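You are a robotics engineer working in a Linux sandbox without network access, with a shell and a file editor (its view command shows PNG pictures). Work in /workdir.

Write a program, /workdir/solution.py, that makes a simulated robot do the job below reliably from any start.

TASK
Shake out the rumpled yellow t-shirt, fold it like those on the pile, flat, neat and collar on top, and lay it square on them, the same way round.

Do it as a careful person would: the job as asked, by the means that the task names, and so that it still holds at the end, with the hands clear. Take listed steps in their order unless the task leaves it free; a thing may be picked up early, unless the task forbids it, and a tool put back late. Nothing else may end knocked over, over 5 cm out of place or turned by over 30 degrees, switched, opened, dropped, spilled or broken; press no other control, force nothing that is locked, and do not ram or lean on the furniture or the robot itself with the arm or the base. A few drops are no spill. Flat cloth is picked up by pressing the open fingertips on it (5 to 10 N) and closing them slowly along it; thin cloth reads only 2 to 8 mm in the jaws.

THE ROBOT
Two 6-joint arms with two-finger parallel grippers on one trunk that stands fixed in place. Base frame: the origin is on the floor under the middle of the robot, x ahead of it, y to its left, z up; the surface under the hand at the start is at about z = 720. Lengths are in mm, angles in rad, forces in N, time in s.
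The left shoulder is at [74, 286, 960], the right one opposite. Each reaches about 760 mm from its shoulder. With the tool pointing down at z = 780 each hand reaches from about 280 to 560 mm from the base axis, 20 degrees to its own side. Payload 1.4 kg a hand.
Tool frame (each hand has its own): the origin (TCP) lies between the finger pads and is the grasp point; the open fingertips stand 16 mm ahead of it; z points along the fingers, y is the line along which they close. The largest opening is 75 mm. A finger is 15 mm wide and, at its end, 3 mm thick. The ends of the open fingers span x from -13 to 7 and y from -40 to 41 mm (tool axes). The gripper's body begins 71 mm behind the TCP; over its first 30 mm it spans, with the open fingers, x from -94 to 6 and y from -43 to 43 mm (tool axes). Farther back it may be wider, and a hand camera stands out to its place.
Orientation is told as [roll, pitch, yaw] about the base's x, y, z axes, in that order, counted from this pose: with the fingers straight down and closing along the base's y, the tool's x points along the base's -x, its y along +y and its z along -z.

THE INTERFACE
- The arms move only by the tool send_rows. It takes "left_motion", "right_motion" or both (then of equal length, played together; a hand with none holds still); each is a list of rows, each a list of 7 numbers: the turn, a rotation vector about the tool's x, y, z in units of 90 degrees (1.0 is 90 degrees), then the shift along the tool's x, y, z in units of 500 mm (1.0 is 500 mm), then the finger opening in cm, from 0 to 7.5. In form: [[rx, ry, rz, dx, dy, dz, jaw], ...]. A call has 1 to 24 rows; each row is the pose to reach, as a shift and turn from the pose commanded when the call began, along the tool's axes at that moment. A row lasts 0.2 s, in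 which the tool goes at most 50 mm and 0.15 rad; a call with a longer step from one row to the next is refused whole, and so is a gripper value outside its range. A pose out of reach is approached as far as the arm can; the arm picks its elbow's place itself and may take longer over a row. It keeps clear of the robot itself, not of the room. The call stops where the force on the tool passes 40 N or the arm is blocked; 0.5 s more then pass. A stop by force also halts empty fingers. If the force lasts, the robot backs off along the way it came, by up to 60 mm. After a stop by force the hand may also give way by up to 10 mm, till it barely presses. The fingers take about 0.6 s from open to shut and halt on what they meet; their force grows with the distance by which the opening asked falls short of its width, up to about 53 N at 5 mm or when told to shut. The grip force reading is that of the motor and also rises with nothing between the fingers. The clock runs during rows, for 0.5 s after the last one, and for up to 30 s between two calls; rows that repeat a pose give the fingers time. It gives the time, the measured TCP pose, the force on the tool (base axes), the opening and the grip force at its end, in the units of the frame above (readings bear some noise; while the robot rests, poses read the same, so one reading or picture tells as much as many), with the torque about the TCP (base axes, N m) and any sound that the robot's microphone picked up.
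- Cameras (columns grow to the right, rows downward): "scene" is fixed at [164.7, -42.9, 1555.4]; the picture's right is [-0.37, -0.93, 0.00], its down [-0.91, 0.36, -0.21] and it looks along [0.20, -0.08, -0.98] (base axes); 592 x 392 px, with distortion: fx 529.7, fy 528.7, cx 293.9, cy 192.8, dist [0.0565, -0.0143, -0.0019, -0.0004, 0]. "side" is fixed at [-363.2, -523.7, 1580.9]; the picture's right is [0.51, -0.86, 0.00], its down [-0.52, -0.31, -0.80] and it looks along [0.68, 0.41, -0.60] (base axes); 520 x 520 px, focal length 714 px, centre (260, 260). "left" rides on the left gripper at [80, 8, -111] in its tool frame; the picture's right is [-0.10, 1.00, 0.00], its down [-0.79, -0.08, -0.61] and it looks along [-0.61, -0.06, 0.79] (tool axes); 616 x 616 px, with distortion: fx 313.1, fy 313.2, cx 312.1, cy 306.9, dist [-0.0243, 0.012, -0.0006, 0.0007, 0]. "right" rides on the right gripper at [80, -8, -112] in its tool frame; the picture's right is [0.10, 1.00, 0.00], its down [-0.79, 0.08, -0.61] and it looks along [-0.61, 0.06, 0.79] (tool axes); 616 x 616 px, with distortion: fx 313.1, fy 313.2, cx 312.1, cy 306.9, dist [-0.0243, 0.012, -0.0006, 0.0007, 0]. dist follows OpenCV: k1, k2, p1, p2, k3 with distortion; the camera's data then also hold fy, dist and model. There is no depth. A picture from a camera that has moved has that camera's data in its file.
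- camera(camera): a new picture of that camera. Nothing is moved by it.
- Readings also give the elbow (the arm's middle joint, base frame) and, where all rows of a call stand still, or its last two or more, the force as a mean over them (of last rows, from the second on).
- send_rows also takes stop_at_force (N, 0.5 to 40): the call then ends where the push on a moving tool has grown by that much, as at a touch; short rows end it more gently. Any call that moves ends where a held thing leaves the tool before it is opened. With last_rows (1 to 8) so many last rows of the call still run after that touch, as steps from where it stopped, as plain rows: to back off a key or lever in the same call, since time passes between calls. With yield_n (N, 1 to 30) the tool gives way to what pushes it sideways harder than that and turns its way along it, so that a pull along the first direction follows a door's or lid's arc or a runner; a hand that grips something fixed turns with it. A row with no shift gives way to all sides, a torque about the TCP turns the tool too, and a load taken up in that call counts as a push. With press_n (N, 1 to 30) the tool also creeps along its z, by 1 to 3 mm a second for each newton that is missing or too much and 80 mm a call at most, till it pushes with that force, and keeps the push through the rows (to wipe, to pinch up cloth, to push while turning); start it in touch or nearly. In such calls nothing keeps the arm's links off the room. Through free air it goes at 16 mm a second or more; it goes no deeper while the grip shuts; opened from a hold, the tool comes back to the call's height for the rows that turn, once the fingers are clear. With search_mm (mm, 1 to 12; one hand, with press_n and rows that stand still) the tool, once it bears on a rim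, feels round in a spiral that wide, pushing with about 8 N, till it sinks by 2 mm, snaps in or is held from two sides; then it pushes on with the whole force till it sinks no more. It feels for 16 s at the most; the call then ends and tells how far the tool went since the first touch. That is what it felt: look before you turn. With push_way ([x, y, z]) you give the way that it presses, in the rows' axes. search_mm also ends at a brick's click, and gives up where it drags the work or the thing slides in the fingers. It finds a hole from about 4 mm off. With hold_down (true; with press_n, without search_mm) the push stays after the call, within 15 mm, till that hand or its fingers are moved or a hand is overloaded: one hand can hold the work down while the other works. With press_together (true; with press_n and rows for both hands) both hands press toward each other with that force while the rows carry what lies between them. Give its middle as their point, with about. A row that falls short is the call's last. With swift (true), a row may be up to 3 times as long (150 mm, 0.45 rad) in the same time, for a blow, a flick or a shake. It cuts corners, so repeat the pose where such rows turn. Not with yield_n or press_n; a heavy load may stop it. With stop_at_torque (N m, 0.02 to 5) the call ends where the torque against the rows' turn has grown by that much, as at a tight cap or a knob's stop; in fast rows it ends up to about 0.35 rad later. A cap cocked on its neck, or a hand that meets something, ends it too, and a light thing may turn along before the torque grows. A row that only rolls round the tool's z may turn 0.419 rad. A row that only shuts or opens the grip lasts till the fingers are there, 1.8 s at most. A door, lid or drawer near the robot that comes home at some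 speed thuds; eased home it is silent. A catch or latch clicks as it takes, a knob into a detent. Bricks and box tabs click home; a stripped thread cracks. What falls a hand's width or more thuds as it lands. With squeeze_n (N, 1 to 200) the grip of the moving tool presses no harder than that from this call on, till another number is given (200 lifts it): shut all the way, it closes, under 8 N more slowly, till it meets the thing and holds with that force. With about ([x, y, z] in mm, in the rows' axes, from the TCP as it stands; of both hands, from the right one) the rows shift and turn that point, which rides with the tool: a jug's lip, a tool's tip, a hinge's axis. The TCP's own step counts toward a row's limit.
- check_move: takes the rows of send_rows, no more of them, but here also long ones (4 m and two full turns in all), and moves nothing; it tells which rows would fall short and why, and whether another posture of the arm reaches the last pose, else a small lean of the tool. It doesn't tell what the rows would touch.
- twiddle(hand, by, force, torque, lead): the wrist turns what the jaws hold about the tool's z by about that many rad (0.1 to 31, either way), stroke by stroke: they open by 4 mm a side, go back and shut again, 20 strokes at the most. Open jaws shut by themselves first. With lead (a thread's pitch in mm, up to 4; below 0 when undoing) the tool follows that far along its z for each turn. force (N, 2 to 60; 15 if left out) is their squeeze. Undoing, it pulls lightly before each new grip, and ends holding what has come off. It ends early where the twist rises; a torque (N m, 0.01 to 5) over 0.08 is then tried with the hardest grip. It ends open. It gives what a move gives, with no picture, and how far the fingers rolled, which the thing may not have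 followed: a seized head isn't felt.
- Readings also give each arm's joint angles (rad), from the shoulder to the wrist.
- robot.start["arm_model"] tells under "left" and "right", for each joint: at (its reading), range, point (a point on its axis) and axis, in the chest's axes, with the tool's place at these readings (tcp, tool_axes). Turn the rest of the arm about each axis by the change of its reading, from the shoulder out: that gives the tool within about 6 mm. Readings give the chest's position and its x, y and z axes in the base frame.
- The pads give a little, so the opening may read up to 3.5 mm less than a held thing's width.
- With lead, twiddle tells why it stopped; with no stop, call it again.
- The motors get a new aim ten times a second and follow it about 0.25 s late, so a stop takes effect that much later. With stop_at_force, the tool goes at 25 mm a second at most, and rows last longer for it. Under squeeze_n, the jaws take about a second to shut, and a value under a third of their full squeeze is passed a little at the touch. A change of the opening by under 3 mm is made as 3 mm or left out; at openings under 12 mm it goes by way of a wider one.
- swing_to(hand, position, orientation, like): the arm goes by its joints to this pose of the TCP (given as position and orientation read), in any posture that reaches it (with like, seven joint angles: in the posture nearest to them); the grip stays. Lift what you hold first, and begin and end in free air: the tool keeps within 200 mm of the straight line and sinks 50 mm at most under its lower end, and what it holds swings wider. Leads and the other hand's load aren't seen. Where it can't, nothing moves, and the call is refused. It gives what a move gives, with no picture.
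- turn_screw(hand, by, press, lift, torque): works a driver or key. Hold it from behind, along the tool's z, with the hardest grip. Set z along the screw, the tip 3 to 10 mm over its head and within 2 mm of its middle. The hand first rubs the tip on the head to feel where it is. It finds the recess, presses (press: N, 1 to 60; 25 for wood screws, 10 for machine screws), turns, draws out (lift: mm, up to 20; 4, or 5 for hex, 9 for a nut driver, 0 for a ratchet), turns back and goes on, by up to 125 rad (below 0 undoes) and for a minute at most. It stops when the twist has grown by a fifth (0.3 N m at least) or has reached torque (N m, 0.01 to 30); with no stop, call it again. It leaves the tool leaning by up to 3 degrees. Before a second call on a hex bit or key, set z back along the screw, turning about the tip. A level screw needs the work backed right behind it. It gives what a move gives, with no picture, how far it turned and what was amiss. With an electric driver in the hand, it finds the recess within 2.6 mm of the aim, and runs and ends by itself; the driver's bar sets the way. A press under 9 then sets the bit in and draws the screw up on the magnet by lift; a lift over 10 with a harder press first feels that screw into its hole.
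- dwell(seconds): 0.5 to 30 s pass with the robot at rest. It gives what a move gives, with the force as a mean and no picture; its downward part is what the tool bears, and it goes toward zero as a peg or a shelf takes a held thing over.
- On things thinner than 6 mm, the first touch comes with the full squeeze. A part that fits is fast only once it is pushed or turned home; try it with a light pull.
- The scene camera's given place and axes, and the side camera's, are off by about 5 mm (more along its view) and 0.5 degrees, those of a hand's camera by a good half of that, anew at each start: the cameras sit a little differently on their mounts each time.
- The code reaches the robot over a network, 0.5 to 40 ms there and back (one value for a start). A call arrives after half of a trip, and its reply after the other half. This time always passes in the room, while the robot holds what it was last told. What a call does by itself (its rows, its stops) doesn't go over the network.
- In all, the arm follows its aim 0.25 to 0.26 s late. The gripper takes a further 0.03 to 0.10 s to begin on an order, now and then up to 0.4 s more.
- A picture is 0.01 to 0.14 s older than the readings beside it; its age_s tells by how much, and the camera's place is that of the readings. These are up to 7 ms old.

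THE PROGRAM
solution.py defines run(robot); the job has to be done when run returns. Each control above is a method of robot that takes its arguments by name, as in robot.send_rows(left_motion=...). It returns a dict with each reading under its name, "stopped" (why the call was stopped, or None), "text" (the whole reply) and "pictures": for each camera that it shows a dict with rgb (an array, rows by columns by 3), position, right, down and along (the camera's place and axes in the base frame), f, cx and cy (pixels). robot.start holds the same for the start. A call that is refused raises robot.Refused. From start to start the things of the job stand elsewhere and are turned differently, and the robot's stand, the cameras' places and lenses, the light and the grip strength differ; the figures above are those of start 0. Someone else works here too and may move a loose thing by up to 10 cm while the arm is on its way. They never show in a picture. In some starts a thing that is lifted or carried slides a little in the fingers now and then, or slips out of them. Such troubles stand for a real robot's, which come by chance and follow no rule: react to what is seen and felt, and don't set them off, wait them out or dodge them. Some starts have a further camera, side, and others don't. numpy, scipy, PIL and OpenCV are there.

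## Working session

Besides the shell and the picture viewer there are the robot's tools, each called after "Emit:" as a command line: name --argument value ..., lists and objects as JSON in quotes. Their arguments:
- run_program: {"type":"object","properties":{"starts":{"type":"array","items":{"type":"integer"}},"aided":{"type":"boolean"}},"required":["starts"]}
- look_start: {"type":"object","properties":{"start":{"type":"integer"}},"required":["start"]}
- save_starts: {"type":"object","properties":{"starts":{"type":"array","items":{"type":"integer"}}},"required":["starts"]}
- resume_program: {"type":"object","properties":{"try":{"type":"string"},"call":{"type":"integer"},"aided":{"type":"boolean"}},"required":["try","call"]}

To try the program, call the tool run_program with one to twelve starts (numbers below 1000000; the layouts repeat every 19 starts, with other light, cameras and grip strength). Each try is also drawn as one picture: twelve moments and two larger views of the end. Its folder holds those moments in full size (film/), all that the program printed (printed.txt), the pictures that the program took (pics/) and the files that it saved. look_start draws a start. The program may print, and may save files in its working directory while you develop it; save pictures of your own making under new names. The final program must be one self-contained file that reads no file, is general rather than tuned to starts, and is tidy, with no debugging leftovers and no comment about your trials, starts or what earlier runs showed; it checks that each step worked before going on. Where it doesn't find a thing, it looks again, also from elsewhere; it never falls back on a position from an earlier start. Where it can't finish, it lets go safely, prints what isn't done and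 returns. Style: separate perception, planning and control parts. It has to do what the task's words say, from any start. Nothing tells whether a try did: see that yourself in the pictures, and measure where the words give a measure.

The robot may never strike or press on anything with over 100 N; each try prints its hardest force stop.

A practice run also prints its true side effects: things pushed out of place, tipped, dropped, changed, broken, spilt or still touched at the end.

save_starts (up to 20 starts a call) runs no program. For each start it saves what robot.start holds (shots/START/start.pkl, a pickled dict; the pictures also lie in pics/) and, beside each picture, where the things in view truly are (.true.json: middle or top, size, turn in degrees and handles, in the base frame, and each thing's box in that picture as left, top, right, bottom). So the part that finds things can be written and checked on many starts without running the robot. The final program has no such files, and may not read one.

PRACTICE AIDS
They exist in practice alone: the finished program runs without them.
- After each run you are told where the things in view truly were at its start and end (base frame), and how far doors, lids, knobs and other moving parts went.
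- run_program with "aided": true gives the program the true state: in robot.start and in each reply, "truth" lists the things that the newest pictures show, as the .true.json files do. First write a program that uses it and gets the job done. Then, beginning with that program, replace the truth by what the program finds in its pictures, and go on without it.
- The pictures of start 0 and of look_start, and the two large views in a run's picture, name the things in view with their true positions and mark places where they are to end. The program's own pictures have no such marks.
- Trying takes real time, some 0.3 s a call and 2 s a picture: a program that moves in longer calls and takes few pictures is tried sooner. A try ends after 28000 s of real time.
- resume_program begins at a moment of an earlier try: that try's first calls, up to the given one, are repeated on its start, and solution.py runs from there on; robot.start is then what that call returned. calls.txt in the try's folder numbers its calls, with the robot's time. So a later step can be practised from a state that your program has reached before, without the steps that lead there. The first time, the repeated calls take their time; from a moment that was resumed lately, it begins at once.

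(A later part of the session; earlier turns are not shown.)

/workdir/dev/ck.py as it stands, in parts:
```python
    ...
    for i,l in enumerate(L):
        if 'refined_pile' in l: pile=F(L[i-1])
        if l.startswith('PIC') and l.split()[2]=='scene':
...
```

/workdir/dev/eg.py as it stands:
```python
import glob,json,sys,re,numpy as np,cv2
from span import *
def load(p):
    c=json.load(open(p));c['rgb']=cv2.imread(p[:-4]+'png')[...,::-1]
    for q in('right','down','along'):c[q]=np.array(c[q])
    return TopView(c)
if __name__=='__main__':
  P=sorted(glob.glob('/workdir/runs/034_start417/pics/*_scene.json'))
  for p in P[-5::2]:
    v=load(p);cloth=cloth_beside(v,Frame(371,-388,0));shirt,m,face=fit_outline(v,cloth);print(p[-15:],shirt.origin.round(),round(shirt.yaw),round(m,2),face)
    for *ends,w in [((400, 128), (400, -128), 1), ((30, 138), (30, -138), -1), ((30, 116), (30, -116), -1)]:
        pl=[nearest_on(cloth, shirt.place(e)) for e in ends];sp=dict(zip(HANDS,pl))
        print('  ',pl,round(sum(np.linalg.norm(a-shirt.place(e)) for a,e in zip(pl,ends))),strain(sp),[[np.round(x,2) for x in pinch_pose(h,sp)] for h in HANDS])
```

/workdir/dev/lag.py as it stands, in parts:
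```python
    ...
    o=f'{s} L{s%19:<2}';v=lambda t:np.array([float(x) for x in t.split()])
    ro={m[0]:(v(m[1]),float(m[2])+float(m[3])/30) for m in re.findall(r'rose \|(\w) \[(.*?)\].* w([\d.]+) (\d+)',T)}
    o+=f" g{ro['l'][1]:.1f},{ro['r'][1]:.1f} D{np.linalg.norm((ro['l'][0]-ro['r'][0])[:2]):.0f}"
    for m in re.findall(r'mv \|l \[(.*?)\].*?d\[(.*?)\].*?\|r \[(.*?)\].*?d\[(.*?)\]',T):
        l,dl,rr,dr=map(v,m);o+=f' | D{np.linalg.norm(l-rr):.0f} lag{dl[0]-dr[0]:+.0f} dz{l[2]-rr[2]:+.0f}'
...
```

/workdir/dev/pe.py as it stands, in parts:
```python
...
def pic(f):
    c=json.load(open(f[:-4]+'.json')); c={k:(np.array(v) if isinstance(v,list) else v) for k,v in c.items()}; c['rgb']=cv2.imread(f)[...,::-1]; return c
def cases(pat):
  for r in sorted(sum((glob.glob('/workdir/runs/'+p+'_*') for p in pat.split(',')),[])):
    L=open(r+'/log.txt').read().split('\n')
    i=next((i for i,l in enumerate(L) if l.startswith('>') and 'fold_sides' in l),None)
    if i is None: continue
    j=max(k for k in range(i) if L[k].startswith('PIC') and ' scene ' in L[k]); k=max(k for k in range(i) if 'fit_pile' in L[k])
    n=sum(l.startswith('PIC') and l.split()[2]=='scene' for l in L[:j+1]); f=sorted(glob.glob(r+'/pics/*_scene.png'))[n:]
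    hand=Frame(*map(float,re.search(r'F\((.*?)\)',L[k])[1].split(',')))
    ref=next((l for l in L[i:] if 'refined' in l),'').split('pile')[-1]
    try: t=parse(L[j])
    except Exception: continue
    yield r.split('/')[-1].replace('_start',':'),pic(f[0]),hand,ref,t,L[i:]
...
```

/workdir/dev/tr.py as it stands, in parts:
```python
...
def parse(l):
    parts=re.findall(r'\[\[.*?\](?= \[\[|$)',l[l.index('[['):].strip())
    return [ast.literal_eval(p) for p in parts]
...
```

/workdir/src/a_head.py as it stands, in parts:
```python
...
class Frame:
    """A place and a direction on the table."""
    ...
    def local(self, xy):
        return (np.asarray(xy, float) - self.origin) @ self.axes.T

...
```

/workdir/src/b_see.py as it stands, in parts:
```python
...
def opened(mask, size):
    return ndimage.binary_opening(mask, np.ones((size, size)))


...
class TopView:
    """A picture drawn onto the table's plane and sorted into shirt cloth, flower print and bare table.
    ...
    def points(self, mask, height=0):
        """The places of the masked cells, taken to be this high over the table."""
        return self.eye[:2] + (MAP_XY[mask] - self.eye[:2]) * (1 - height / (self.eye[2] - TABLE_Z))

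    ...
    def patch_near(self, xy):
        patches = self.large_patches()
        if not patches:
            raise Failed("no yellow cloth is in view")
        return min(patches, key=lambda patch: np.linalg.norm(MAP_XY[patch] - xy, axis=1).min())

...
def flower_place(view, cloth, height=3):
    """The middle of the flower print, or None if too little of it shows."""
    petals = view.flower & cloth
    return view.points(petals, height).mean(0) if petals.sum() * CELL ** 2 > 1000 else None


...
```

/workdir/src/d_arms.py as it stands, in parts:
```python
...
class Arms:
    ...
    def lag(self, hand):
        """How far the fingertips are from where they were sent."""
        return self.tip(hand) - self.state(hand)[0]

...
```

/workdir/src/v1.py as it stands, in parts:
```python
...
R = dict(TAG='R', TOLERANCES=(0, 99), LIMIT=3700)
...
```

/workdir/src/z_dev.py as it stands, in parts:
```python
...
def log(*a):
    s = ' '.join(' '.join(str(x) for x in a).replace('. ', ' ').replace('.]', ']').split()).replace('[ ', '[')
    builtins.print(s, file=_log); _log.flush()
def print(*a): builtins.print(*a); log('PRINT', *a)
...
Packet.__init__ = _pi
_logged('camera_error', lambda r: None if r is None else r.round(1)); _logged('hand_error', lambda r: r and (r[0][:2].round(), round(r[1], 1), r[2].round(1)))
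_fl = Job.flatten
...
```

Emit:
run_program --starts '[16,50001,513,519,520,531,550,569,588,509,526,516]' --aided true

```text
start 16: the program ran to its end; ended at 234 s after 161 calls; force stops 0; side effects: none; picture: runs/041_start16/film.png
truly, at the start (base frame, mm): yellow t-shirt middle [546.0, 69.0, 722.0], its own corners (two of the hem, then the upper outer ends) [[301.0, 214.0, 722.0], [330.0, -117.0, 722.0], [682.0, -173.0, 723.0], [638.0, 330.0, 723.0]], the middle of its top edge [748.0, 86.0, 722.0], 100% lying open; folded yellow t-shirt middle [471.0, -338.0, 751.0], turned -89.0 degrees; folded yellow t-shirt middle [469.0, -335.0, 730.0], turned -91.0 degrees
truly, at the end (base frame, mm): yellow t-shirt middle [450.0, -330.0, 772.0], its own corners (two of the hem, then the upper outer ends) [[529.0, -329.0, 763.0], [511.0, -383.0, 767.0], [472.0, -299.0, 774.0], [494.0, -328.0, 763.0]], the middle of its top edge [564.0, -319.0, 763.0], 28% lying open; folded yellow t-shirt middle [446.0, -335.0, 751.0], turned -88.0 degrees; folded yellow t-shirt middle [450.0, -335.0, 730.0], turned -89.0 degrees; checked tea towel middle [464.0, 510.0, 733.0], its own corners [[303.0, 404.0, 721.0], [587.0, 364.0, 721.0], [617.0, 617.0, 721.0], [339.0, 629.0, 721.0]], 48% lying open

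start 50001: the program ran to its end; ended at 238 s after 169 calls; force stops 0; side effects: none; picture: runs/041_start50001/film.png
truly, at the start (base frame, mm): yellow t-shirt middle [384.0, -42.0, 722.0], its own corners (two of the hem, then the upper outer ends) [[154.0, 126.0, 722.0], [152.0, -207.0, 722.0], [497.0, -295.0, 723.0], [500.0, 209.0, 723.0]], the middle of its top edge [587.0, -43.0, 722.0], 100% lying open; folded yellow t-shirt middle [371.0, -438.0, 751.0], turned -89.0 degrees; folded yellow t-shirt middle [369.0, -435.0, 730.0], turned -91.0 degrees; checked tea towel middle [364.0, 410.0, 733.0], its own corners [[203.0, 304.0, 721.0], [487.0, 263.0, 721.0], [517.0, 516.0, 721.0], [240.0, 529.0, 721.0]], 48% lying open
truly, at the end (base frame, mm): yellow t-shirt middle [373.0, -426.0, 773.0], its own corners (two of the hem, then the upper outer ends) [[461.0, -433.0, 770.0], [420.0, -470.0, 773.0], [376.0, -384.0, 770.0], [457.0, -437.0, 763.0]], the middle of its top edge [491.0, -424.0, 768.0], 28% lying open; folded yellow t-shirt middle [383.0, -425.0, 751.0], turned -88.0 degrees; checked tea towel middle [364.0, 410.0, 733.0], its own corners [[203.0, 304.0, 721.0], [484.0, 262.0, 721.0], [517.0, 516.0, 721.0], [240.0, 529.0, 721.0]], 48% lying open; folded yellow t-shirt middle [382.0, -425.0, 730.0], turned -88.0 degrees

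start 513: the program ran to its end; ended at 232 s after 169 calls; force stops 0; side effects: none; picture: runs/041_start513/film.png
truly, at the start (base frame, mm): yellow t-shirt middle [422.0, -74.0, 722.0], its own corners (two of the hem, then the upper outer ends) [[198.0, 103.0, 722.0], [183.0, -230.0, 722.0], [525.0, -332.0, 723.0], [548.0, 173.0, 723.0]], the middle of its top edge [625.0, -83.0, 722.0], 100% lying open; folded yellow t-shirt middle [371.0, -488.0, 751.0], turned -89.0 degrees; folded yellow t-shirt middle [369.0, -485.0, 730.0], turned -91.0 degrees; checked tea towel middle [364.0, 360.0, 733.0], its own corners [[203.0, 254.0, 721.0], [487.0, 214.0, 721.0], [517.0, 467.0, 721.0], [239.0, 479.0, 721.0]], 48% lying open
truly, at the end (base frame, mm): yellow t-shirt middle [372.0, -484.0, 773.0], its own corners (two of the hem, then the upper outer ends) [[452.0, -510.0, 767.0], [457.0, -512.0, 767.0], [360.0, -460.0, 770.0], [451.0, -486.0, 763.0]], the middle of its top edge [485.0, -487.0, 763.0], 28% lying open; folded yellow t-shirt middle [380.0, -482.0, 751.0], turned -90.0 degrees; checked tea towel middle [364.0, 360.0, 733.0], its own corners [[203.0, 254.0, 721.0], [477.0, 209.0, 721.0], [518.0, 467.0, 721.0], [239.0, 479.0, 721.0]], 48% lying open; folded yellow t-shirt middle [378.0, -484.0, 730.0], turned -90.0 degrees

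start 519: the program ran to its end; ended at 215 s after 152 calls; force stops 0; side effects: none; picture: runs/041_start519/film.png
truly, at the start (base frame, mm): yellow t-shirt middle [396.0, 24.0, 722.0], its own corners (two of the hem, then the upper outer ends) [[161.0, 185.0, 722.0], [169.0, -148.0, 722.0], [517.0, -225.0, 723.0], [505.0, 279.0, 723.0]], the middle of its top edge [599.0, 29.0, 722.0], 100% lying open; folded yellow t-shirt middle [371.0, -388.0, 751.0], turned -89.0 degrees; folded yellow t-shirt middle [369.0, -385.0, 730.0], turned -91.0 degrees; checked tea towel middle [364.0, 460.0, 733.0], its own corners [[203.0, 354.0, 721.0], [487.0, 313.0, 721.0], [517.0, 566.0, 721.0], [240.0, 579.0, 721.0]], 48% lying open
truly, at the end (base frame, mm): yellow t-shirt middle [383.0, -402.0, 772.0], its own corners (two of the hem, then the upper outer ends) [[456.0, -420.0, 771.0], [422.0, -441.0, 773.0], [403.0, -410.0, 776.0], [447.0, -399.0, 763.0]], the middle of its top edge [506.0, -390.0, 763.0], 30% lying open; folded yellow t-shirt middle [397.0, -384.0, 751.0], turned -91.0 degrees; checked tea towel middle [364.0, 460.0, 733.0], its own corners [[203.0, 354.0, 721.0], [487.0, 313.0, 721.0], [517.0, 566.0, 721.0], [240.0, 579.0, 721.0]], 48% lying open; folded yellow t-shirt middle [394.0, -387.0, 730.0], turned -91.0 degrees

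start 520: the program ran to its end; ended at 230 s after 160 calls; force stops 0; side effects: none; picture: runs/041_start520/film.png
truly, at the start (base frame, mm): yellow t-shirt middle [403.0, -28.0, 722.0], its own corners (two of the hem, then the upper outer ends) [[169.0, 135.0, 722.0], [174.0, -198.0, 722.0], [522.0, -279.0, 723.0], [514.0, 226.0, 723.0]], the middle of its top edge [606.0, -25.0, 722.0], 100% lying open; folded yellow t-shirt middle [371.0, -438.0, 751.0], turned -89.0 degrees; folded yellow t-shirt middle [369.0, -435.0, 730.0], turned -91.0 degrees; checked tea towel middle [364.0, 410.0, 733.0], its own corners [[203.0, 304.0, 721.0], [487.0, 263.0, 721.0], [517.0, 516.0, 721.0], [240.0, 529.0, 721.0]], 48% lying open
truly, at the end (base frame, mm): yellow t-shirt middle [378.0, -446.0, 773.0], its own corners (two of the hem, then the upper outer ends) [[458.0, -444.0, 763.0], [467.0, -457.0, 763.0], [386.0, -410.0, 771.0], [421.0, -455.0, 762.0]], the middle of its top edge [497.0, -449.0, 763.0], 29% lying open; folded yellow t-shirt middle [390.0, -435.0, 751.0], turned -90.0 degrees; checked tea towel middle [364.0, 410.0, 733.0], its own corners [[203.0, 304.0, 721.0], [486.0, 263.0, 721.0], [517.0, 516.0, 721.0], [240.0, 529.0, 721.0]], 48% lying open; folded yellow t-shirt middle [388.0, -435.0, 730.0], turned -90.0 degrees

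start 531: the program ran to its end; ended at 471 s after 298 calls; force stops 0; side effects: none; picture: runs/041_start531/film.png
truly, at the start (base frame, mm): yellow t-shirt middle [302.0, 144.0, 747.0], its own corners (two of the hem, then the upper outer ends) [[294.0, 137.0, 721.0], [351.0, 153.0, 721.0], [390.0, 163.0, 722.0], [213.0, 121.0, 721.0]], the middle of its top edge [403.0, 108.0, 723.0], 24% lying open; checked tea towel middle [364.0, 460.0, 733.0], its own corners [[203.0, 354.0, 721.0], [487.0, 313.0, 721.0], [517.0, 566.0, 721.0], [240.0, 579.0, 721.0]], 48% lying open; folded yellow t-shirt middle [371.0, -388.0, 751.0], turned -89.0 degrees; folded yellow t-shirt middle [369.0, -385.0, 730.0], turned -91.0 degrees
truly, at the end (base frame, mm): yellow t-shirt middle [496.0, 8.0, 729.0], its own corners (two of the hem, then the upper outer ends) [[287.0, 145.0, 722.0], [291.0, -101.0, 725.0], [536.0, -137.0, 738.0], [536.0, 113.0, 721.0]], the middle of its top edge [668.0, 4.0, 725.0], 70% lying open; checked tea towel middle [364.0, 460.0, 733.0], its own corners [[203.0, 354.0, 721.0], [487.0, 313.0, 721.0], [517.0, 566.0, 721.0], [240.0, 579.0, 721.0]], 48% lying open; folded yellow t-shirt middle [375.0, -385.0, 751.0], turned -89.0 degrees; folded yellow t-shirt middle [376.0, -386.0, 730.0], turned -89.0 degrees
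Trouble: the right hand did not get to its place

start 550: the program ran to its end; ended at 470 s after 279 calls; force stops 0; side effects: none; picture: runs/041_start550/film.png
truly, at the start (base frame, mm): yellow t-shirt middle [302.0, 144.0, 747.0], its own corners (two of the hem, then the upper outer ends) [[294.0, 137.0, 721.0], [351.0, 153.0, 721.0], [390.0, 163.0, 722.0], [213.0, 121.0, 721.0]], the middle of its top edge [403.0, 108.0, 723.0], 24% lying open; folded yellow t-shirt middle [371.0, -388.0, 751.0], turned -89.0 degrees; folded yellow t-shirt middle [369.0, -385.0, 730.0], turned -91.0 degrees; checked tea towel middle [364.0, 460.0, 733.0], its own corners [[203.0, 354.0, 721.0], [487.0, 313.0, 721.0], [517.0, 566.0, 721.0], [240.0, 579.0, 721.0]], 48% lying open
truly, at the end (base frame, mm): yellow t-shirt middle [354.0, 98.0, 728.0], its own corners (two of the hem, then the upper outer ends) [[385.0, 234.0, 721.0], [390.0, -39.0, 732.0], [371.0, -71.0, 721.0], [370.0, 270.0, 721.0]], the middle of its top edge [485.0, 103.0, 722.0], 54% lying open; folded yellow t-shirt middle [371.0, -388.0, 751.0], turned -89.0 degrees; checked tea towel middle [364.0, 460.0, 733.0], its own corners [[203.0, 354.0, 721.0], [487.0, 313.0, 721.0], [517.0, 566.0, 721.0], [240.0, 579.0, 721.0]], 48% lying open; folded yellow t-shirt middle [369.0, -385.0, 730.0], turned -91.0 degrees

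start 569: the program ran to its end; ended at 338 s after 230 calls; force stops 0; side effects: none; picture: runs/041_start569/film.png
truly, at the start (base frame, mm): yellow t-shirt middle [302.0, 144.0, 747.0], its own corners (two of the hem, then the upper outer ends) [[294.0, 137.0, 721.0], [351.0, 153.0, 721.0], [390.0, 163.0, 722.0], [213.0, 121.0, 721.0]], the middle of its top edge [403.0, 108.0, 723.0], 24% lying open; folded yellow t-shirt middle [371.0, -388.0, 751.0], turned -89.0 degrees; folded yellow t-shirt middle [369.0, -385.0, 730.0], turned -91.0 degrees; checked tea towel middle [364.0, 460.0, 733.0], its own corners [[203.0, 354.0, 721.0], [487.0, 313.0, 721.0], [517.0, 566.0, 721.0], [240.0, 579.0, 721.0]], 48% lying open
truly, at the end (base frame, mm): yellow t-shirt middle [355.0, -377.0, 773.0], its own corners (two of the hem, then the upper outer ends) [[396.0, -395.0, 768.0], [346.0, -387.0, 778.0], [399.0, -353.0, 778.0], [436.0, -349.0, 764.0]], the middle of its top edge [485.0, -355.0, 763.0], 31% lying open; folded yellow t-shirt middle [384.0, -381.0, 751.0], turned -88.0 degrees; checked tea towel middle [364.0, 460.0, 733.0], its own corners [[203.0, 354.0, 721.0], [487.0, 313.0, 721.0], [517.0, 566.0, 721.0], [240.0, 579.0, 721.0]], 48% lying open; folded yellow t-shirt middle [385.0, -381.0, 730.0], turned -89.0 degrees

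start 588: the program ran to its end; ended at 699 s after 626 calls; force stops 0; side effects: tee pile was pushed out of place; picture: runs/041_start588/film.png
truly, at the start (base frame, mm): yellow t-shirt middle [302.0, 144.0, 747.0], its own corners (two of the hem, then the upper outer ends) [[294.0, 137.0, 721.0], [351.0, 153.0, 721.0], [390.0, 163.0, 722.0], [213.0, 121.0, 721.0]], the middle of its top edge [403.0, 108.0, 723.0], 24% lying open; folded yellow t-shirt middle [371.0, -388.0, 751.0], turned -89.0 degrees; folded yellow t-shirt middle [369.0, -385.0, 730.0], turned -91.0 degrees; checked tea towel middle [364.0, 460.0, 733.0], its own corners [[203.0, 354.0, 721.0], [487.0, 313.0, 721.0], [517.0, 566.0, 721.0], [240.0, 579.0, 721.0]], 48% lying open
truly, at the end (base frame, mm): yellow t-shirt middle [319.0, -312.0, 743.0], its own corners (two of the hem, then the upper outer ends) [[411.0, -278.0, 731.0], [296.0, -374.0, 755.0], [426.0, -296.0, 733.0], [263.0, -239.0, 738.0]], the middle of its top edge [378.0, -250.0, 722.0], 20% lying open; folded yellow t-shirt middle [412.0, -418.0, 751.0], turned -66.0 degrees; checked tea towel middle [364.0, 460.0, 733.0], its own corners [[203.0, 354.0, 721.0], [487.0, 313.0, 721.0], [517.0, 566.0, 721.0], [240.0, 579.0, 721.0]], 48% lying open; folded yellow t-shirt middle [408.0, -417.0, 730.0], turned -68.0 degrees
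Trouble: the pile does not slide
Trouble: the pile does not slide
Trouble: the pile does not slide
Trouble: the pile does not slide
Trouble: the pile does not slide
Trouble: the pile does not slide
Trouble: the pile does not slide

start 509: the program ran to its end; ended at 442 s after 281 calls; force stops 0; side effects: none; picture: runs/041_start509/film.png
truly, at the start (base frame, mm): yellow t-shirt middle [397.0, 70.0, 722.0], its own corners (two of the hem, then the upper outer ends) [[159.0, 228.0, 722.0], [172.0, -105.0, 722.0], [521.0, -178.0, 723.0], [502.0, 327.0, 723.0]], the middle of its top edge [600.0, 78.0, 722.0], 100% lying open; folded yellow t-shirt middle [371.0, -338.0, 751.0], turned -89.0 degrees; folded yellow t-shirt middle [369.0, -335.0, 730.0], turned -91.0 degrees; checked tea towel middle [364.0, 510.0, 733.0], its own corners [[203.0, 404.0, 721.0], [487.0, 363.0, 721.0], [517.0, 616.0, 721.0], [240.0, 629.0, 721.0]], 48% lying open
truly, at the end (base frame, mm): yellow t-shirt middle [491.0, 78.0, 726.0], its own corners (two of the hem, then the upper outer ends) [[286.0, 257.0, 722.0], [278.0, -30.0, 726.0], [570.0, -95.0, 721.0], [569.0, 234.0, 721.0]], the middle of its top edge [689.0, 67.0, 722.0], 86% lying open; folded yellow t-shirt middle [368.0, -335.0, 751.0], turned -86.0 degrees; checked tea towel middle [364.0, 510.0, 733.0], its own corners [[203.0, 404.0, 721.0], [487.0, 363.0, 721.0], [517.0, 616.0, 721.0], [240.0, 629.0, 721.0]], 48% lying open; folded yellow t-shirt middle [368.0, -336.0, 730.0], turned -87.0 degrees

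start 526: the program ran to its end; ended at 480 s after 331 calls; force stops 0; side effects: none; picture: runs/041_start526/film.png
truly, at the start (base frame, mm): yellow t-shirt middle [415.0, 63.0, 722.0], its own corners (two of the hem, then the upper outer ends) [[182.0, 227.0, 722.0], [186.0, -106.0, 722.0], [533.0, -188.0, 723.0], [527.0, 317.0, 723.0]], the middle of its top edge [618.0, 65.0, 722.0], 100% lying open; folded yellow t-shirt middle [371.0, -338.0, 751.0], turned -89.0 degrees; folded yellow t-shirt middle [369.0, -335.0, 730.0], turned -91.0 degrees; checked tea towel middle [364.0, 510.0, 733.0], its own corners [[203.0, 404.0, 721.0], [487.0, 363.0, 721.0], [517.0, 616.0, 721.0], [240.0, 629.0, 721.0]], 48% lying open
truly, at the end (base frame, mm): yellow t-shirt middle [363.0, -340.0, 770.0], its own corners (two of the hem, then the upper outer ends) [[431.0, -352.0, 765.0], [465.0, -397.0, 764.0], [375.0, -373.0, 763.0], [393.0, -294.0, 763.0]], the middle of its top edge [456.0, -320.0, 770.0], 29% lying open; folded yellow t-shirt middle [393.0, -326.0, 751.0], turned -91.0 degrees; checked tea towel middle [364.0, 510.0, 733.0], its own corners [[203.0, 404.0, 721.0], [487.0, 363.0, 721.0], [517.0, 616.0, 721.0], [240.0, 629.0, 721.0]], 48% lying open; folded yellow t-shirt middle [390.0, -328.0, 730.0], turned -91.0 degrees
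Fold 2 is not quite neat: it bulges

start 516: the program ran to its end; ended at 536 s after 358 calls; force stops 0; side effects: none; picture: runs/041_start516/film.png
truly, at the start (base frame, mm): yellow t-shirt middle [434.0, 25.0, 722.0], its own corners (two of the hem, then the upper outer ends) [[200.0, 187.0, 722.0], [206.0, -146.0, 722.0], [554.0, -225.0, 723.0], [544.0, 279.0, 723.0]], the middle of its top edge [637.0, 29.0, 722.0], 100% lying open; folded yellow t-shirt middle [371.0, -388.0, 751.0], turned -89.0 degrees; folded yellow t-shirt middle [369.0, -385.0, 730.0], turned -91.0 degrees; checked tea towel middle [364.0, 460.0, 733.0], its own corners [[203.0, 354.0, 721.0], [487.0, 313.0, 721.0], [517.0, 566.0, 721.0], [240.0, 579.0, 721.0]], 48% lying open
truly, at the end (base frame, mm): yellow t-shirt middle [333.0, -390.0, 770.0], its own corners (two of the hem, then the upper outer ends) [[346.0, -416.0, 763.0], [360.0, -388.0, 777.0], [385.0, -374.0, 773.0], [409.0, -365.0, 763.0]], the middle of its top edge [473.0, -360.0, 763.0], 32% lying open; folded yellow t-shirt middle [372.0, -383.0, 751.0], turned -88.0 degrees; folded yellow t-shirt middle [372.0, -383.0, 730.0], turned -88.0 degrees; checked tea towel middle [364.0, 460.0, 733.0], its own corners [[203.0, 354.0, 721.0], [486.0, 313.0, 721.0], [517.0, 566.0, 721.0], [240.0, 579.0, 721.0]], 48% lying open
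Fold 2 is not quite neat: it overhangs
```

```bash
cd /workdir/dev; cp -r ../src ../src_041; python3 tr.py '041_*' | sed 's/ \[\[[^|]*\]\]//g'; sed -i "s/if 'refined_pile' in l: pile=F(L\[i-1\])/if 'refined_pile' in l: pile=F(l)/" ck.py; python3 ck.py '041_*' 6 250; cp ../m1.png ../m2.png; python3 hs.py 041_start531,041_start550,041_start569,041_start588,041_start509,041_start526,041_start516 170 9
```

```text
16 L16 A  H yaw-2 hem -42,-51 v-2 e211 | c[4,6] z799 neck[116,16] | c[3,6] z790 neck[117,15]
509 L15 R  H yaw+2 hem -23,-18 v+19 e213 | c[-11,13] z796 neck[96,26] | c[-11,12] z790 neck[97,23]
513 L0  A  H yaw+2 hem -34,-31 v+24 e211 | c[-7,-1] z806 neck[99,-2] | c[-8,-1] z792 neck[104,-4]
516 L3  R  H yaw+0 hem -38,-41 v+32 e211 | c[-18,-12] z800 neck[98,17] | c[-19,-14] z789 neck[98,8] | c[-38,-3] z799 neck[102,21] | c[-40,-4] z793 neck[101,20]
519 L6  A  H yaw-2 hem -41,-77 v+9 e210 | c[-14,-16] z803 neck[108,-3] | c[-14,-17] z792 neck[110,-3]
520 L7  A  H yaw+0 hem -29,-23 v+11 e211 | c[-12,-5] z815 neck[106,-7] | c[-12,-5] z804 neck[107,-7]
526 L13 R  H yaw-0 hem -25,-57 v+5 e214 | c[-13,2] z807 neck[93,2] | c[-13,3] z794 neck[100,-2] | c[-30,-11] z812 neck[59,9] | c[-31,-13] z804 neck[63,8]
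531 L18 H  H yaw+2 hem -55,-89 v+2 e203
550 L18 H 
569 L18 H  H yaw+1 hem -62,-87 v+14 e197 | c[-28,7] z807 neck[99,26] | c[-29,6] z803 neck[102,21]
588 L18 H  H yaw-4 hem -7,-109 v-176 e214
50001 L12 A  H yaw-1 hem -39,-70 v+29 e205 | c[-9,-1] z800 neck[108,-3] | c[-10,-1] z796 neck[108,-2]
```

View /workdir/m2.png

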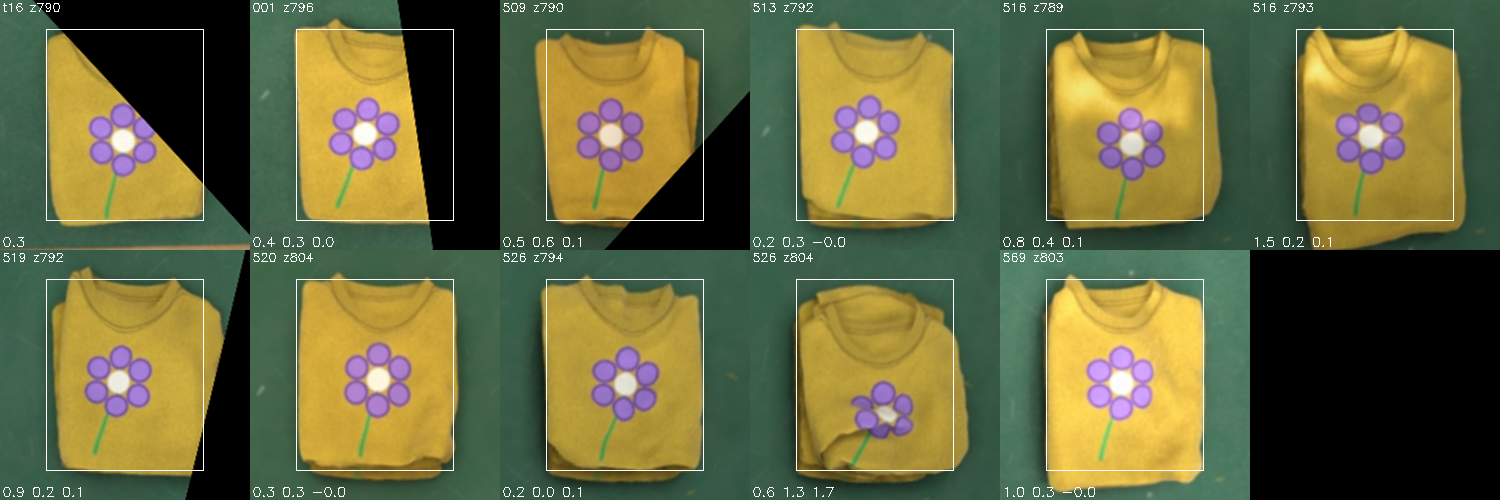

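View /workdir/m1.png

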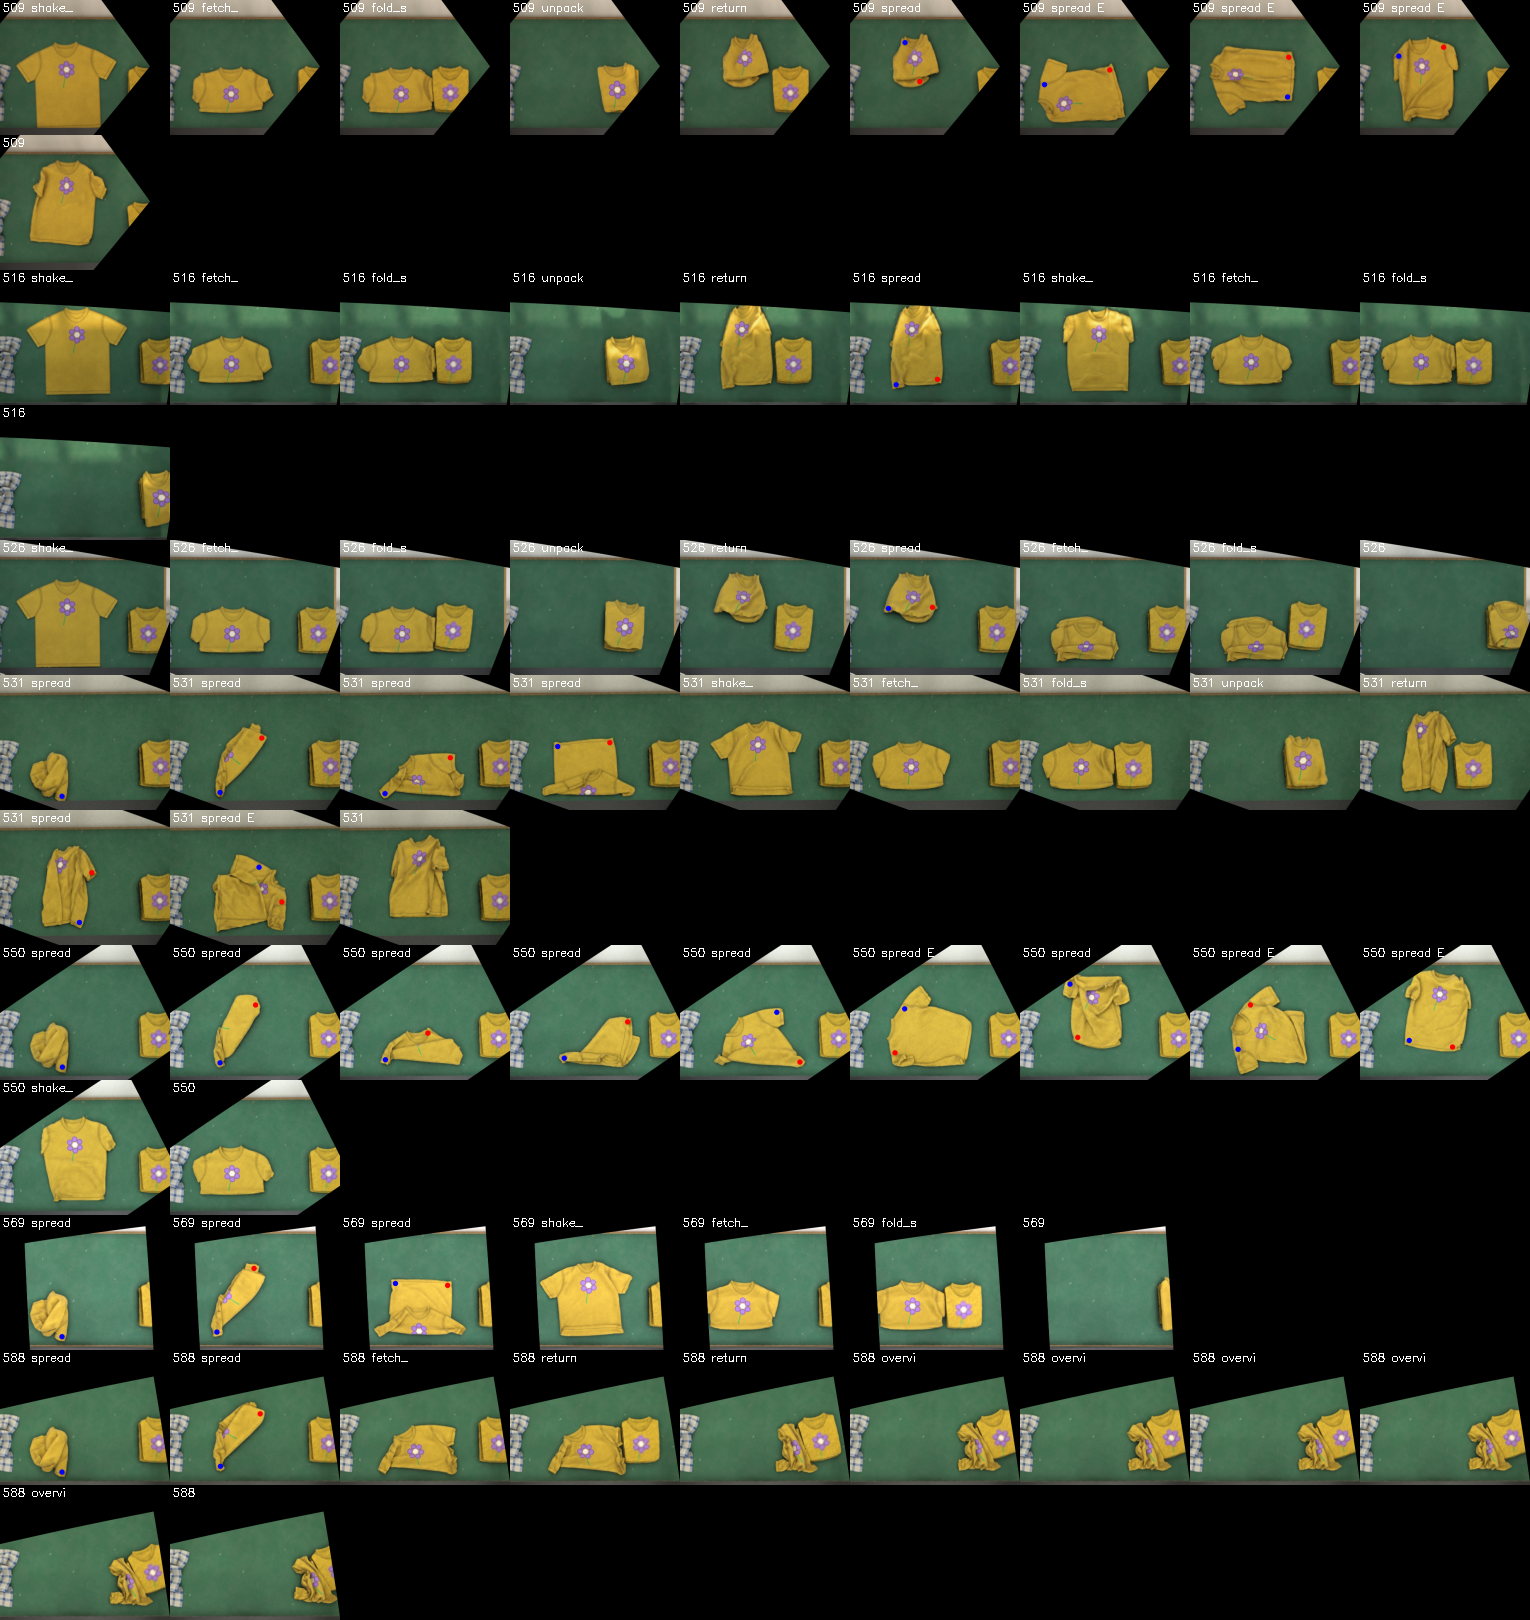

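```bash
cd /workdir/runs; grep -B7 -A1 "FAILED" 041_start531/log.txt | grep -v PIC | cut -c1-250 | head -10; echo; for f in 04[01]_*/log.txt 037_start493/log.txt; do awk -v f=${f%/log.txt} '/^> [0-9]+ shake_and_halve/{ if ($0 !~ /m0.00[0-3]/) {p=$0; w=1} } w&&/read_lie/{print f, p, "=>", $0; w=0}' $f; done | sed 's/> [0-9]* shake_and_halve//; s/real [0-9]*//' | cut -c1-170; grep -h "Lie1" 041_start588/log.txt 041_start526/log.txt | grep read_lie; cat > /workdir/dev/fs.py <<'E'
from pe import *
rows=[]
for r in sorted(sum((glob.glob('/workdir/runs/'+p+'_*') for p in sys.argv[1].split(',')),[])):
    L=open(r+'/log.txt').read().split('\n')
    i=next((i for i,l in enumerate(L) if l.startswith('>') and 'fold_sides' in l),None)
    j=next((j for j,l in enumerate(L) if l.startswith('PIC') and 'scene check_packet' in l),None)
    if i is None or j is None or any('spread' in l for l in L[:j]): continue
    seg=L[i:j]; ce=[l for l in seg if 'camera_error' in l]; ce=[np.array(l.split('[')[1].rstrip(']').split(),float) if '[' in l else np.zeros(6) for l in ce]
    sh,p=parse(L[j])[:2]; a=np.radians(p[1]+90);R=np.array([[np.cos(a),np.sin(a)],[-np.sin(a),np.cos(a)]]);f=lambda x:((np.array(x)[...,:2]-p[0][:2])@R.T)
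    pile=Frame(*map(float,re.search(r'F\((.*?)\)',next(l for l in seg if 'refined' in l))[1].split(',')))
    n=sum(l.startswith('PIC') and l.split()[2]=='scene' for l in L[:j+1]); v=TopView(pic(sorted(glob.glob(r+'/pics/*_scene.png'))[n]))
    fl=flower_place(v,v.cloth,64); fl=pile.local(fl); pts=pile.local(v.points(opened(v.patch_near(pile.origin),3),50))
    e=[(-pts[abs(pts[:,0]-u)<12][:,1].min(),pts[abs(pts[:,0]-u)<12][:,1].max()) for u in (-70,50)]
    mv=[l for l in seg if ' mv ' in l]; w=re.findall(r' w([\d.]+) (\d+)',mv[0]); lag=[np.array(x.split(),float) for x in re.findall(r' d\[(.*?)\]',mv[0])]
    lie=re.search(r'F\(.*?,(.*?),(.*?)\) e(\d+).*fl\[(.*?)\]',L[i])
    r0=lambda a:str(np.round(a).astype(int).tolist()).replace(' ','')
    print(r.split('/')[-1].replace('_start',':'),'c%+3.0f fl%+3.0f'%(f(sh[0])[1],fl[1]),'R',r0([e[0][0],e[1][0]]),'L',r0([e[0][1],e[1][1]]),'py%.0f pyaw%+.0f'%(pile.origin[1],pile.yaw),'sy',lie[1],lie[2],'flv',lie[4].split()[1],'eL',r0(ce[0][[0,1,3]]),'eR',r0(ce[1][[0,1,3]]),'w',[float(a) for a,b in w],'lag',r0(lag[0][:2]),r0(lag[1][:2]))
E
cd ../dev; python3 fs.py 037,040,041 | sort -k2.2,2n
```

```text
[173] t=275 rose |r [434 19 731] y2 l[0 0] d[-2 1 -0] F[0 1 0] w4.6 52
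[177] t=282 press |l [300 8 727] y2 l[-6 -0] d[1 -2 -1] F[-2 2 6] w51.7 0
[179] t=285 rose |l [298 9 735] y2 l[-6 -0] d[-0 -1 -0] F[1 -0 -0] w4.9 53
[180] t=290 mv |l [292 -222 1021] y1 l[-23 36] d[8 3 2] F[2 -4 2] w4.9 52 |r [429 -258 1021] y1 l[-10 -32] d[-7 4 2] F[-2 1 -2] w4.2 52
[182] t=294 mv |l [286 -7 925] y1 l[-7 6] d[9 -4 3] F[3 -2 0] w4.9 52 |r [423 -40 929] y1 l[0 -32] d[-9 0 7] F[-1 -0 -0] w4.2 52
[183] t=297 mv |l [289 -215 793] y1 l[-8 26] d[8 7 5] F[-3 4 1] w4.9 52 |r [431 -193 797] y1 l[4 -16] d[-3 3 9] F[-1 -0 2] w4.2 52
! 186 right : row 2 (row 2: the arm would meet the other arm; short by 10.0 mm and 0.0 rad)
FAILED fold_sides the right hand did not get to its place
PRINT Trouble: the right hand did not get to its place

040_start474  Lie0 F(263,12,-2.6) e21 m0.071 fl[318 -5]  => = read_lie None
040_start512  Lie0 F(156,10,1.8) e61 m0.029 fl[319 -2]  => = read_lie Lie1 F(44,102,-0.9) e200 m0.032 fl[317 1]
041_start516  Lie0 F(194,8,0.2) e19 m0.039 fl[310 1]  => = read_lie Lie1 F(51,100,0.2) e195 m0.012 fl[310 0]
041_start531  Lie0 F(155,5,1.4) e59 m0.037 fl[318 4]  => = read_lie Lie1 F(45,94,1.5) e203 m0.018 fl[313 -1]
041_start569  Lie0 F(154,-6,3.8) e62 m0.032 fl[319 -1]  => = read_lie Lie1 F(49,93,0.8) e197 m0.033 fl[316 -3]
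= read_lie Lie1 F(6,31,-4.3) e214 m0.076 fl[307 18]
= read_lie Lie1 F(42,99,-0.1) e214 m0.003 fl[307 -2]
= read_lie Lie1 F(41,105,-0.6) e214 m0.004 fl[308 -5]
= read_lie Lie1 F(-16,85,-0.5) e236 m0.076 fl[299 -6]
= read_lie Lie1 F(-16,89,-0.9) e236 m0.073 fl[298 -8]Traceback (most recent call last):
  File "/workdir/dev/fs.py", line 17, in <module>
    print(r.split('/')[-1].replace('_start',':'),'c%+3.0f fl%+3.0f'%(f(sh[0])[1],fl[1]),'R',r0([e[0][0],e[1][0]]),'L',r0([e[0][1],e[1][1]]),'py%.0f pyaw%+.0f'%(pile.origin[1],pile.yaw),'sy',lie[1],lie[2],'flv',lie[4].split()[1],'eL',r0(ce[0][[0,1,3]]),'eR',r0(ce[1][[0,1,3]]),'w',[float(a) for a,b in w],'lag',r0(lag[0][:2]),r0(lag[1][:2]))
                                                                                                                                                                                                                                            ~~^^^
IndexError: list index out of range
```

```bash
cd /workdir/dev; python3 - <<'E'
s=open('fs.py').read()
s=s.replace("""ce=[l for l in seg if 'camera_error' in l]; ce=[np.array(l.split('[')[1].rstrip(']').split(),float) if '[' in l else np.zeros(6) for l in ce]""","""ce=[np.array(re.findall(r'-?[\\d.]+',l.replace('np.float64','')),float) if '[' in l else np.zeros(6) for l in seg if 'hand_error' in l]""").replace('[0,1,3]]','[0,1,2,4]]')
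open('fs.py','w').write(s)
E
python3 fs.py 035,037,040,041 | sed 's/ c/ c /' | sort -k3,3g
```

```text
041:519 c -17 fl +7 R [96,119] L [82,87] py-166 pyaw-5 sy 116 -2.1 flv -5 eL [-11,2,0,4] eR [-3,12,-6,2] w [6.3, 3.3] lag [12,1] [-10,7]
037:424 c -16 fl -5 R [115,110] L [86,90] py-156 pyaw-4 sy 118 -1.7 flv -5 eL [0,0,1,4] eR [7,9,-4,-1] w [7.3, 4.6] lag [15,3] [-16,14]
041:516 c -14 fl -5 R [117,109] L [91,94] py-162 pyaw+3 sy 102 0.7 flv -5 eL [1,11,-4,1] eR [0,4,1,5] w [6.8, 4.1] lag [9,3] [-12,4]
035:405 c -13 fl-17 R [115,110] L [96,98] py-163 pyaw-3 sy 108 -0.7 flv -7 eL [-9,12,0,6] eR [6,16,-3,0] w [5.8, 4.8] lag [18,-2] [-19,13]
037:425 c -12 fl +1 R [112,112] L [88,94] py-166 pyaw-3 sy 114 -1.1 flv -7 eL [-6,2,2,3] eR [0,14,-2,-1] w [6.3, 4.6] lag [14,-1] [-14,12]
035:408 c -10 fl +6 R [105,104] L [90,94] py-168 pyaw-1 sy 93 1.8 flv -7 eL [0,6,1,0] eR [5,14,-2,4] w [6.4, 4.4] lag [12,-2] [-9,7]
041:520 c  -5 fl -4 R [95,99] L [94,93] py-152 pyaw-2 sy 107 -0.1 flv -6 eL [6,6,3,1] eR [7,22,-1,-2] w [6.7, 5.0] lag [15,-1] [-16,13]
035:406 c  -4 fl -2 R [91,101] L [90,93] py-163 pyaw-2 sy 109 -0.1 flv -7 eL [-16,-2,2,2] eR [0,15,-1,0] w [6.8, 4.6] lag [17,-2] [-16,16]
040:498 c  -4 fl +4 R [98,94] L [82,91] py-157 pyaw-3 sy 100 -0.1 flv -6 eL [2,27,-3,-2] eR [4,11,0,-1] w [6.5, 4.7] lag [10,1] [-10,7]
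035:400 c  -3 fl -2 R [97,103] L [90,93] py-156 pyaw-4 sy 111 -0.5 flv -7 eL [-11,13,1,1] eR [-7,13,-4,2] w [6.7, 5.4] lag [13,-2] [-12,9]
035:403 c  -3 fl+11 R [91,94] L [84,98] py-163 pyaw-2 sy 95 0.6 flv -6 eL [1,22,-2,-2] eR [1,15,-1,1] w [6.0, 4.6] lag [11,2] [-8,8]
040:511 c  -3 fl +6 R [93,94] L [96,100] py-159 pyaw-0 sy 105 -0.2 flv -4 eL [-3,22,-1,-1] eR [-4,8,1,2] w [5.1, 5.1] lag [9,2] [-10,8]
037:429 c  -2 fl+11 R [98,100] L [91,97] py-209 pyaw-9 sy 65 0.6 flv -7 eL [-7,5,5,1] eR [-3,11,-8,1] w [6.3, 6.0] lag [10,3] [-11,10]
037:419 c  -1 fl +5 R [94,98] L [96,98] py-166 pyaw-3 sy 104 0.1 flv -5 eL [-5,2,1,0] eR [-3,-1,-4,1] w [6.5, 5.5] lag [11,0] [-11,11]
037:421 c  -1 fl+16 R [95,94] L [87,92] py-161 pyaw+2 sy 91 1.9 flv -7 eL [-2,9,-3,0] eR [-1,2,3,3] w [6.1, 4.9] lag [6,2] [-9,2]
040:496 c  -1 fl +7 R [91,96] L [90,105] py-176 pyaw-2 sy 76 1.8 flv -6 eL [13,10,0,-1] eR [8,4,-1,4] w [5.4, 7.2] lag [7,3] [-8,2]
041:50001 c  -1 fl+11 R [60,44] L [91,96] py-168 pyaw+3 sy 104 0.1 flv -7 eL [-7,9,-2,0] eR [-3,1,4,2] w [6.1, 4.9] lag [8,1] [-9,6]
041:513 c  -1 fl+11 R [97,93] L [88,93] py-193 pyaw-2 sy 48 3.1 flv -4 eL [-2,10,5,2] eR [6,11,1,0] w [6.0, 6.0] lag [14,1] [-11,11]
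040:503 c  -0 fl +9 R [100,96] L [92,95] py-162 pyaw-1 sy 101 0.1 flv -6 eL [-2,6,1,-1] eR [-2,3,0,0] w [5.5, 4.4] lag [11,1] [-10,5]
035:415 c  +1 fl +3 R [98,86] L [94,98] py-160 pyaw+0 sy 102 0.6 flv -8 eL [-2,6,0,-2] eR [0,0,0,3] w [7.8, 5.5] lag [10,1] [-10,5]
037:431 c  +3 fl +4 R [95,90] L [97,98] py-159 pyaw-6 sy 104 0.5 flv -6 eL [6,9,-2,-2] eR [-2,7,-4,0] w [6.5, 4.1] lag [11,0] [-9,6]
037:432 c  +3 fl+12 R [100,88] L [89,95] py-197 pyaw-1 sy 57 0.1 flv -4 eL [5,12,-2,-1] eR [9,-2,1,2] w [6.1, 4.2] lag [9,2] [-10,5]
040:499 c  +3 fl +5 R [95,92] L [93,96] py-168 pyaw+1 sy 91 0.6 flv -5 eL [5,9,-2,-1] eR [2,-2,2,1] w [6.1, 4.9] lag [9,2] [-9,4]
041:526 c  +3 fl +3 R [94,93] L [94,99] py-157 pyaw-4 sy 105 -0.6 flv -5 eL [-6,12,-3,-1] eR [2,8,-4,2] w [7.8, 5.0] lag [11,0] [-8,7]
035:401 c  +4 fl+18 R [99,87] L [88,98] py-176 pyaw-2 sy 72 1.2 flv -3 eL [-3,10,-1,1] eR [-21,1,-1,4] w [5.9, 4.1] lag [9,4] [-8,5]
035:413 c  +5 fl +7 R [99,93] L [93,115] py-218 pyaw-1 sy 58 -0.1 flv -2 eL [-3,-12,-4,0] eR [-7,-19,0,4] w [5.1, 5.1] lag [11,1] [-11,5]
037:418 c  +6 fl+11 R [100,90] L [100,103] py-203 pyaw+1 sy 59 0.6 flv -2 eL [-7,-8,5,-2] eR [0,0,0,0] w [6.0, 5.3] lag [11,1] [-15,8]
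037:434 c  +6 fl+16 R [84,91] L [93,96] py-164 pyaw+1 sy 101 0.5 flv -5 eL [-4,-1,0,-2] eR [3,13,-2,7] w [4.9, 3.6] lag [10,0] [-12,12]
040:509 c  +6 fl+18 R [62,90] L [86,106] py-152 pyaw-1 sy 105 -0.6 flv -5 eL [9,30,-2,0] eR [6,-10,1,7] w [5.3, 4.5] lag [4,4] [-3,2]
041:16 c  +6 fl +3 R [96,-8] L [90,95] py-146 pyaw-1 sy 121 -2.2 flv -7 eL [-12,3,0,-1] eR [-2,7,-2,5] w [6.1, 6.2] lag [11,0] [-11,7]
035:411 c  +7 fl+11 R [85,90] L [91,97] py-164 pyaw+6 sy 84 2.3 flv -4 eL [-5,12,-2,0] eR [-3,12,4,3] w [5.0, 4.1] lag [11,1] [-13,7]
040:11 c  +7 fl+22 R [95,84] L [96,106] py-218 pyaw-8 sy 45 1.2 flv -5 eL [-10,5,4,0] eR [0,0,0,0] w [5.8, 4.2] lag [13,4] [-14,16]
035:410 c  +8 fl +9 R [90,87] L [92,98] py-213 pyaw-8 sy 60 -0.6 flv -7 eL [4,6,5,1] eR [-3,13,-8,1] w [6.0, 4.1] lag [12,2] [-15,13]
037:426 c  +9 fl +2 R [92,92] L [97,106] py-187 pyaw+0 sy 60 -0.4 flv -4 eL [-1,25,1,-3] eR [-15,10,2,0] w [6.5, 4.2] lag [10,1] [-7,7]
040:504 c +12 fl+15 R [86,89] L [84,102] py-161 pyaw-5 sy 102 -0.0 flv -7 eL [0,31,1,-3] eR [-9,10,-3,0] w [6.5, 3.7] lag [5,-1] [-6,1]
041:509 c +12 fl+17 R [60,91] L [94,107] py-155 pyaw+3 sy 102 0.6 flv -6 eL [7,20,-2,-2] eR [5,-11,1,7] w [6.6, 7.2] lag [4,3] [0,1]
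040:16 c +27 fl+10 R [113,21] L [87,91] py-130 pyaw-2 sy 112 -0.6 flv -5 eL [-14,3,-1,-1] eR [-4,17,-4,8] w [5.1, 3.8] lag [13,-3] [-12,9]
040:50001 c +32 fl+22 R [101,78] L [79,85] py-132 pyaw+1 sy 106 -0.0 flv -5 eL [-5,17,-2,1] eR [-1,12,2,5] w [6.9, 4.4] lag [9,0] [-8,6]
```

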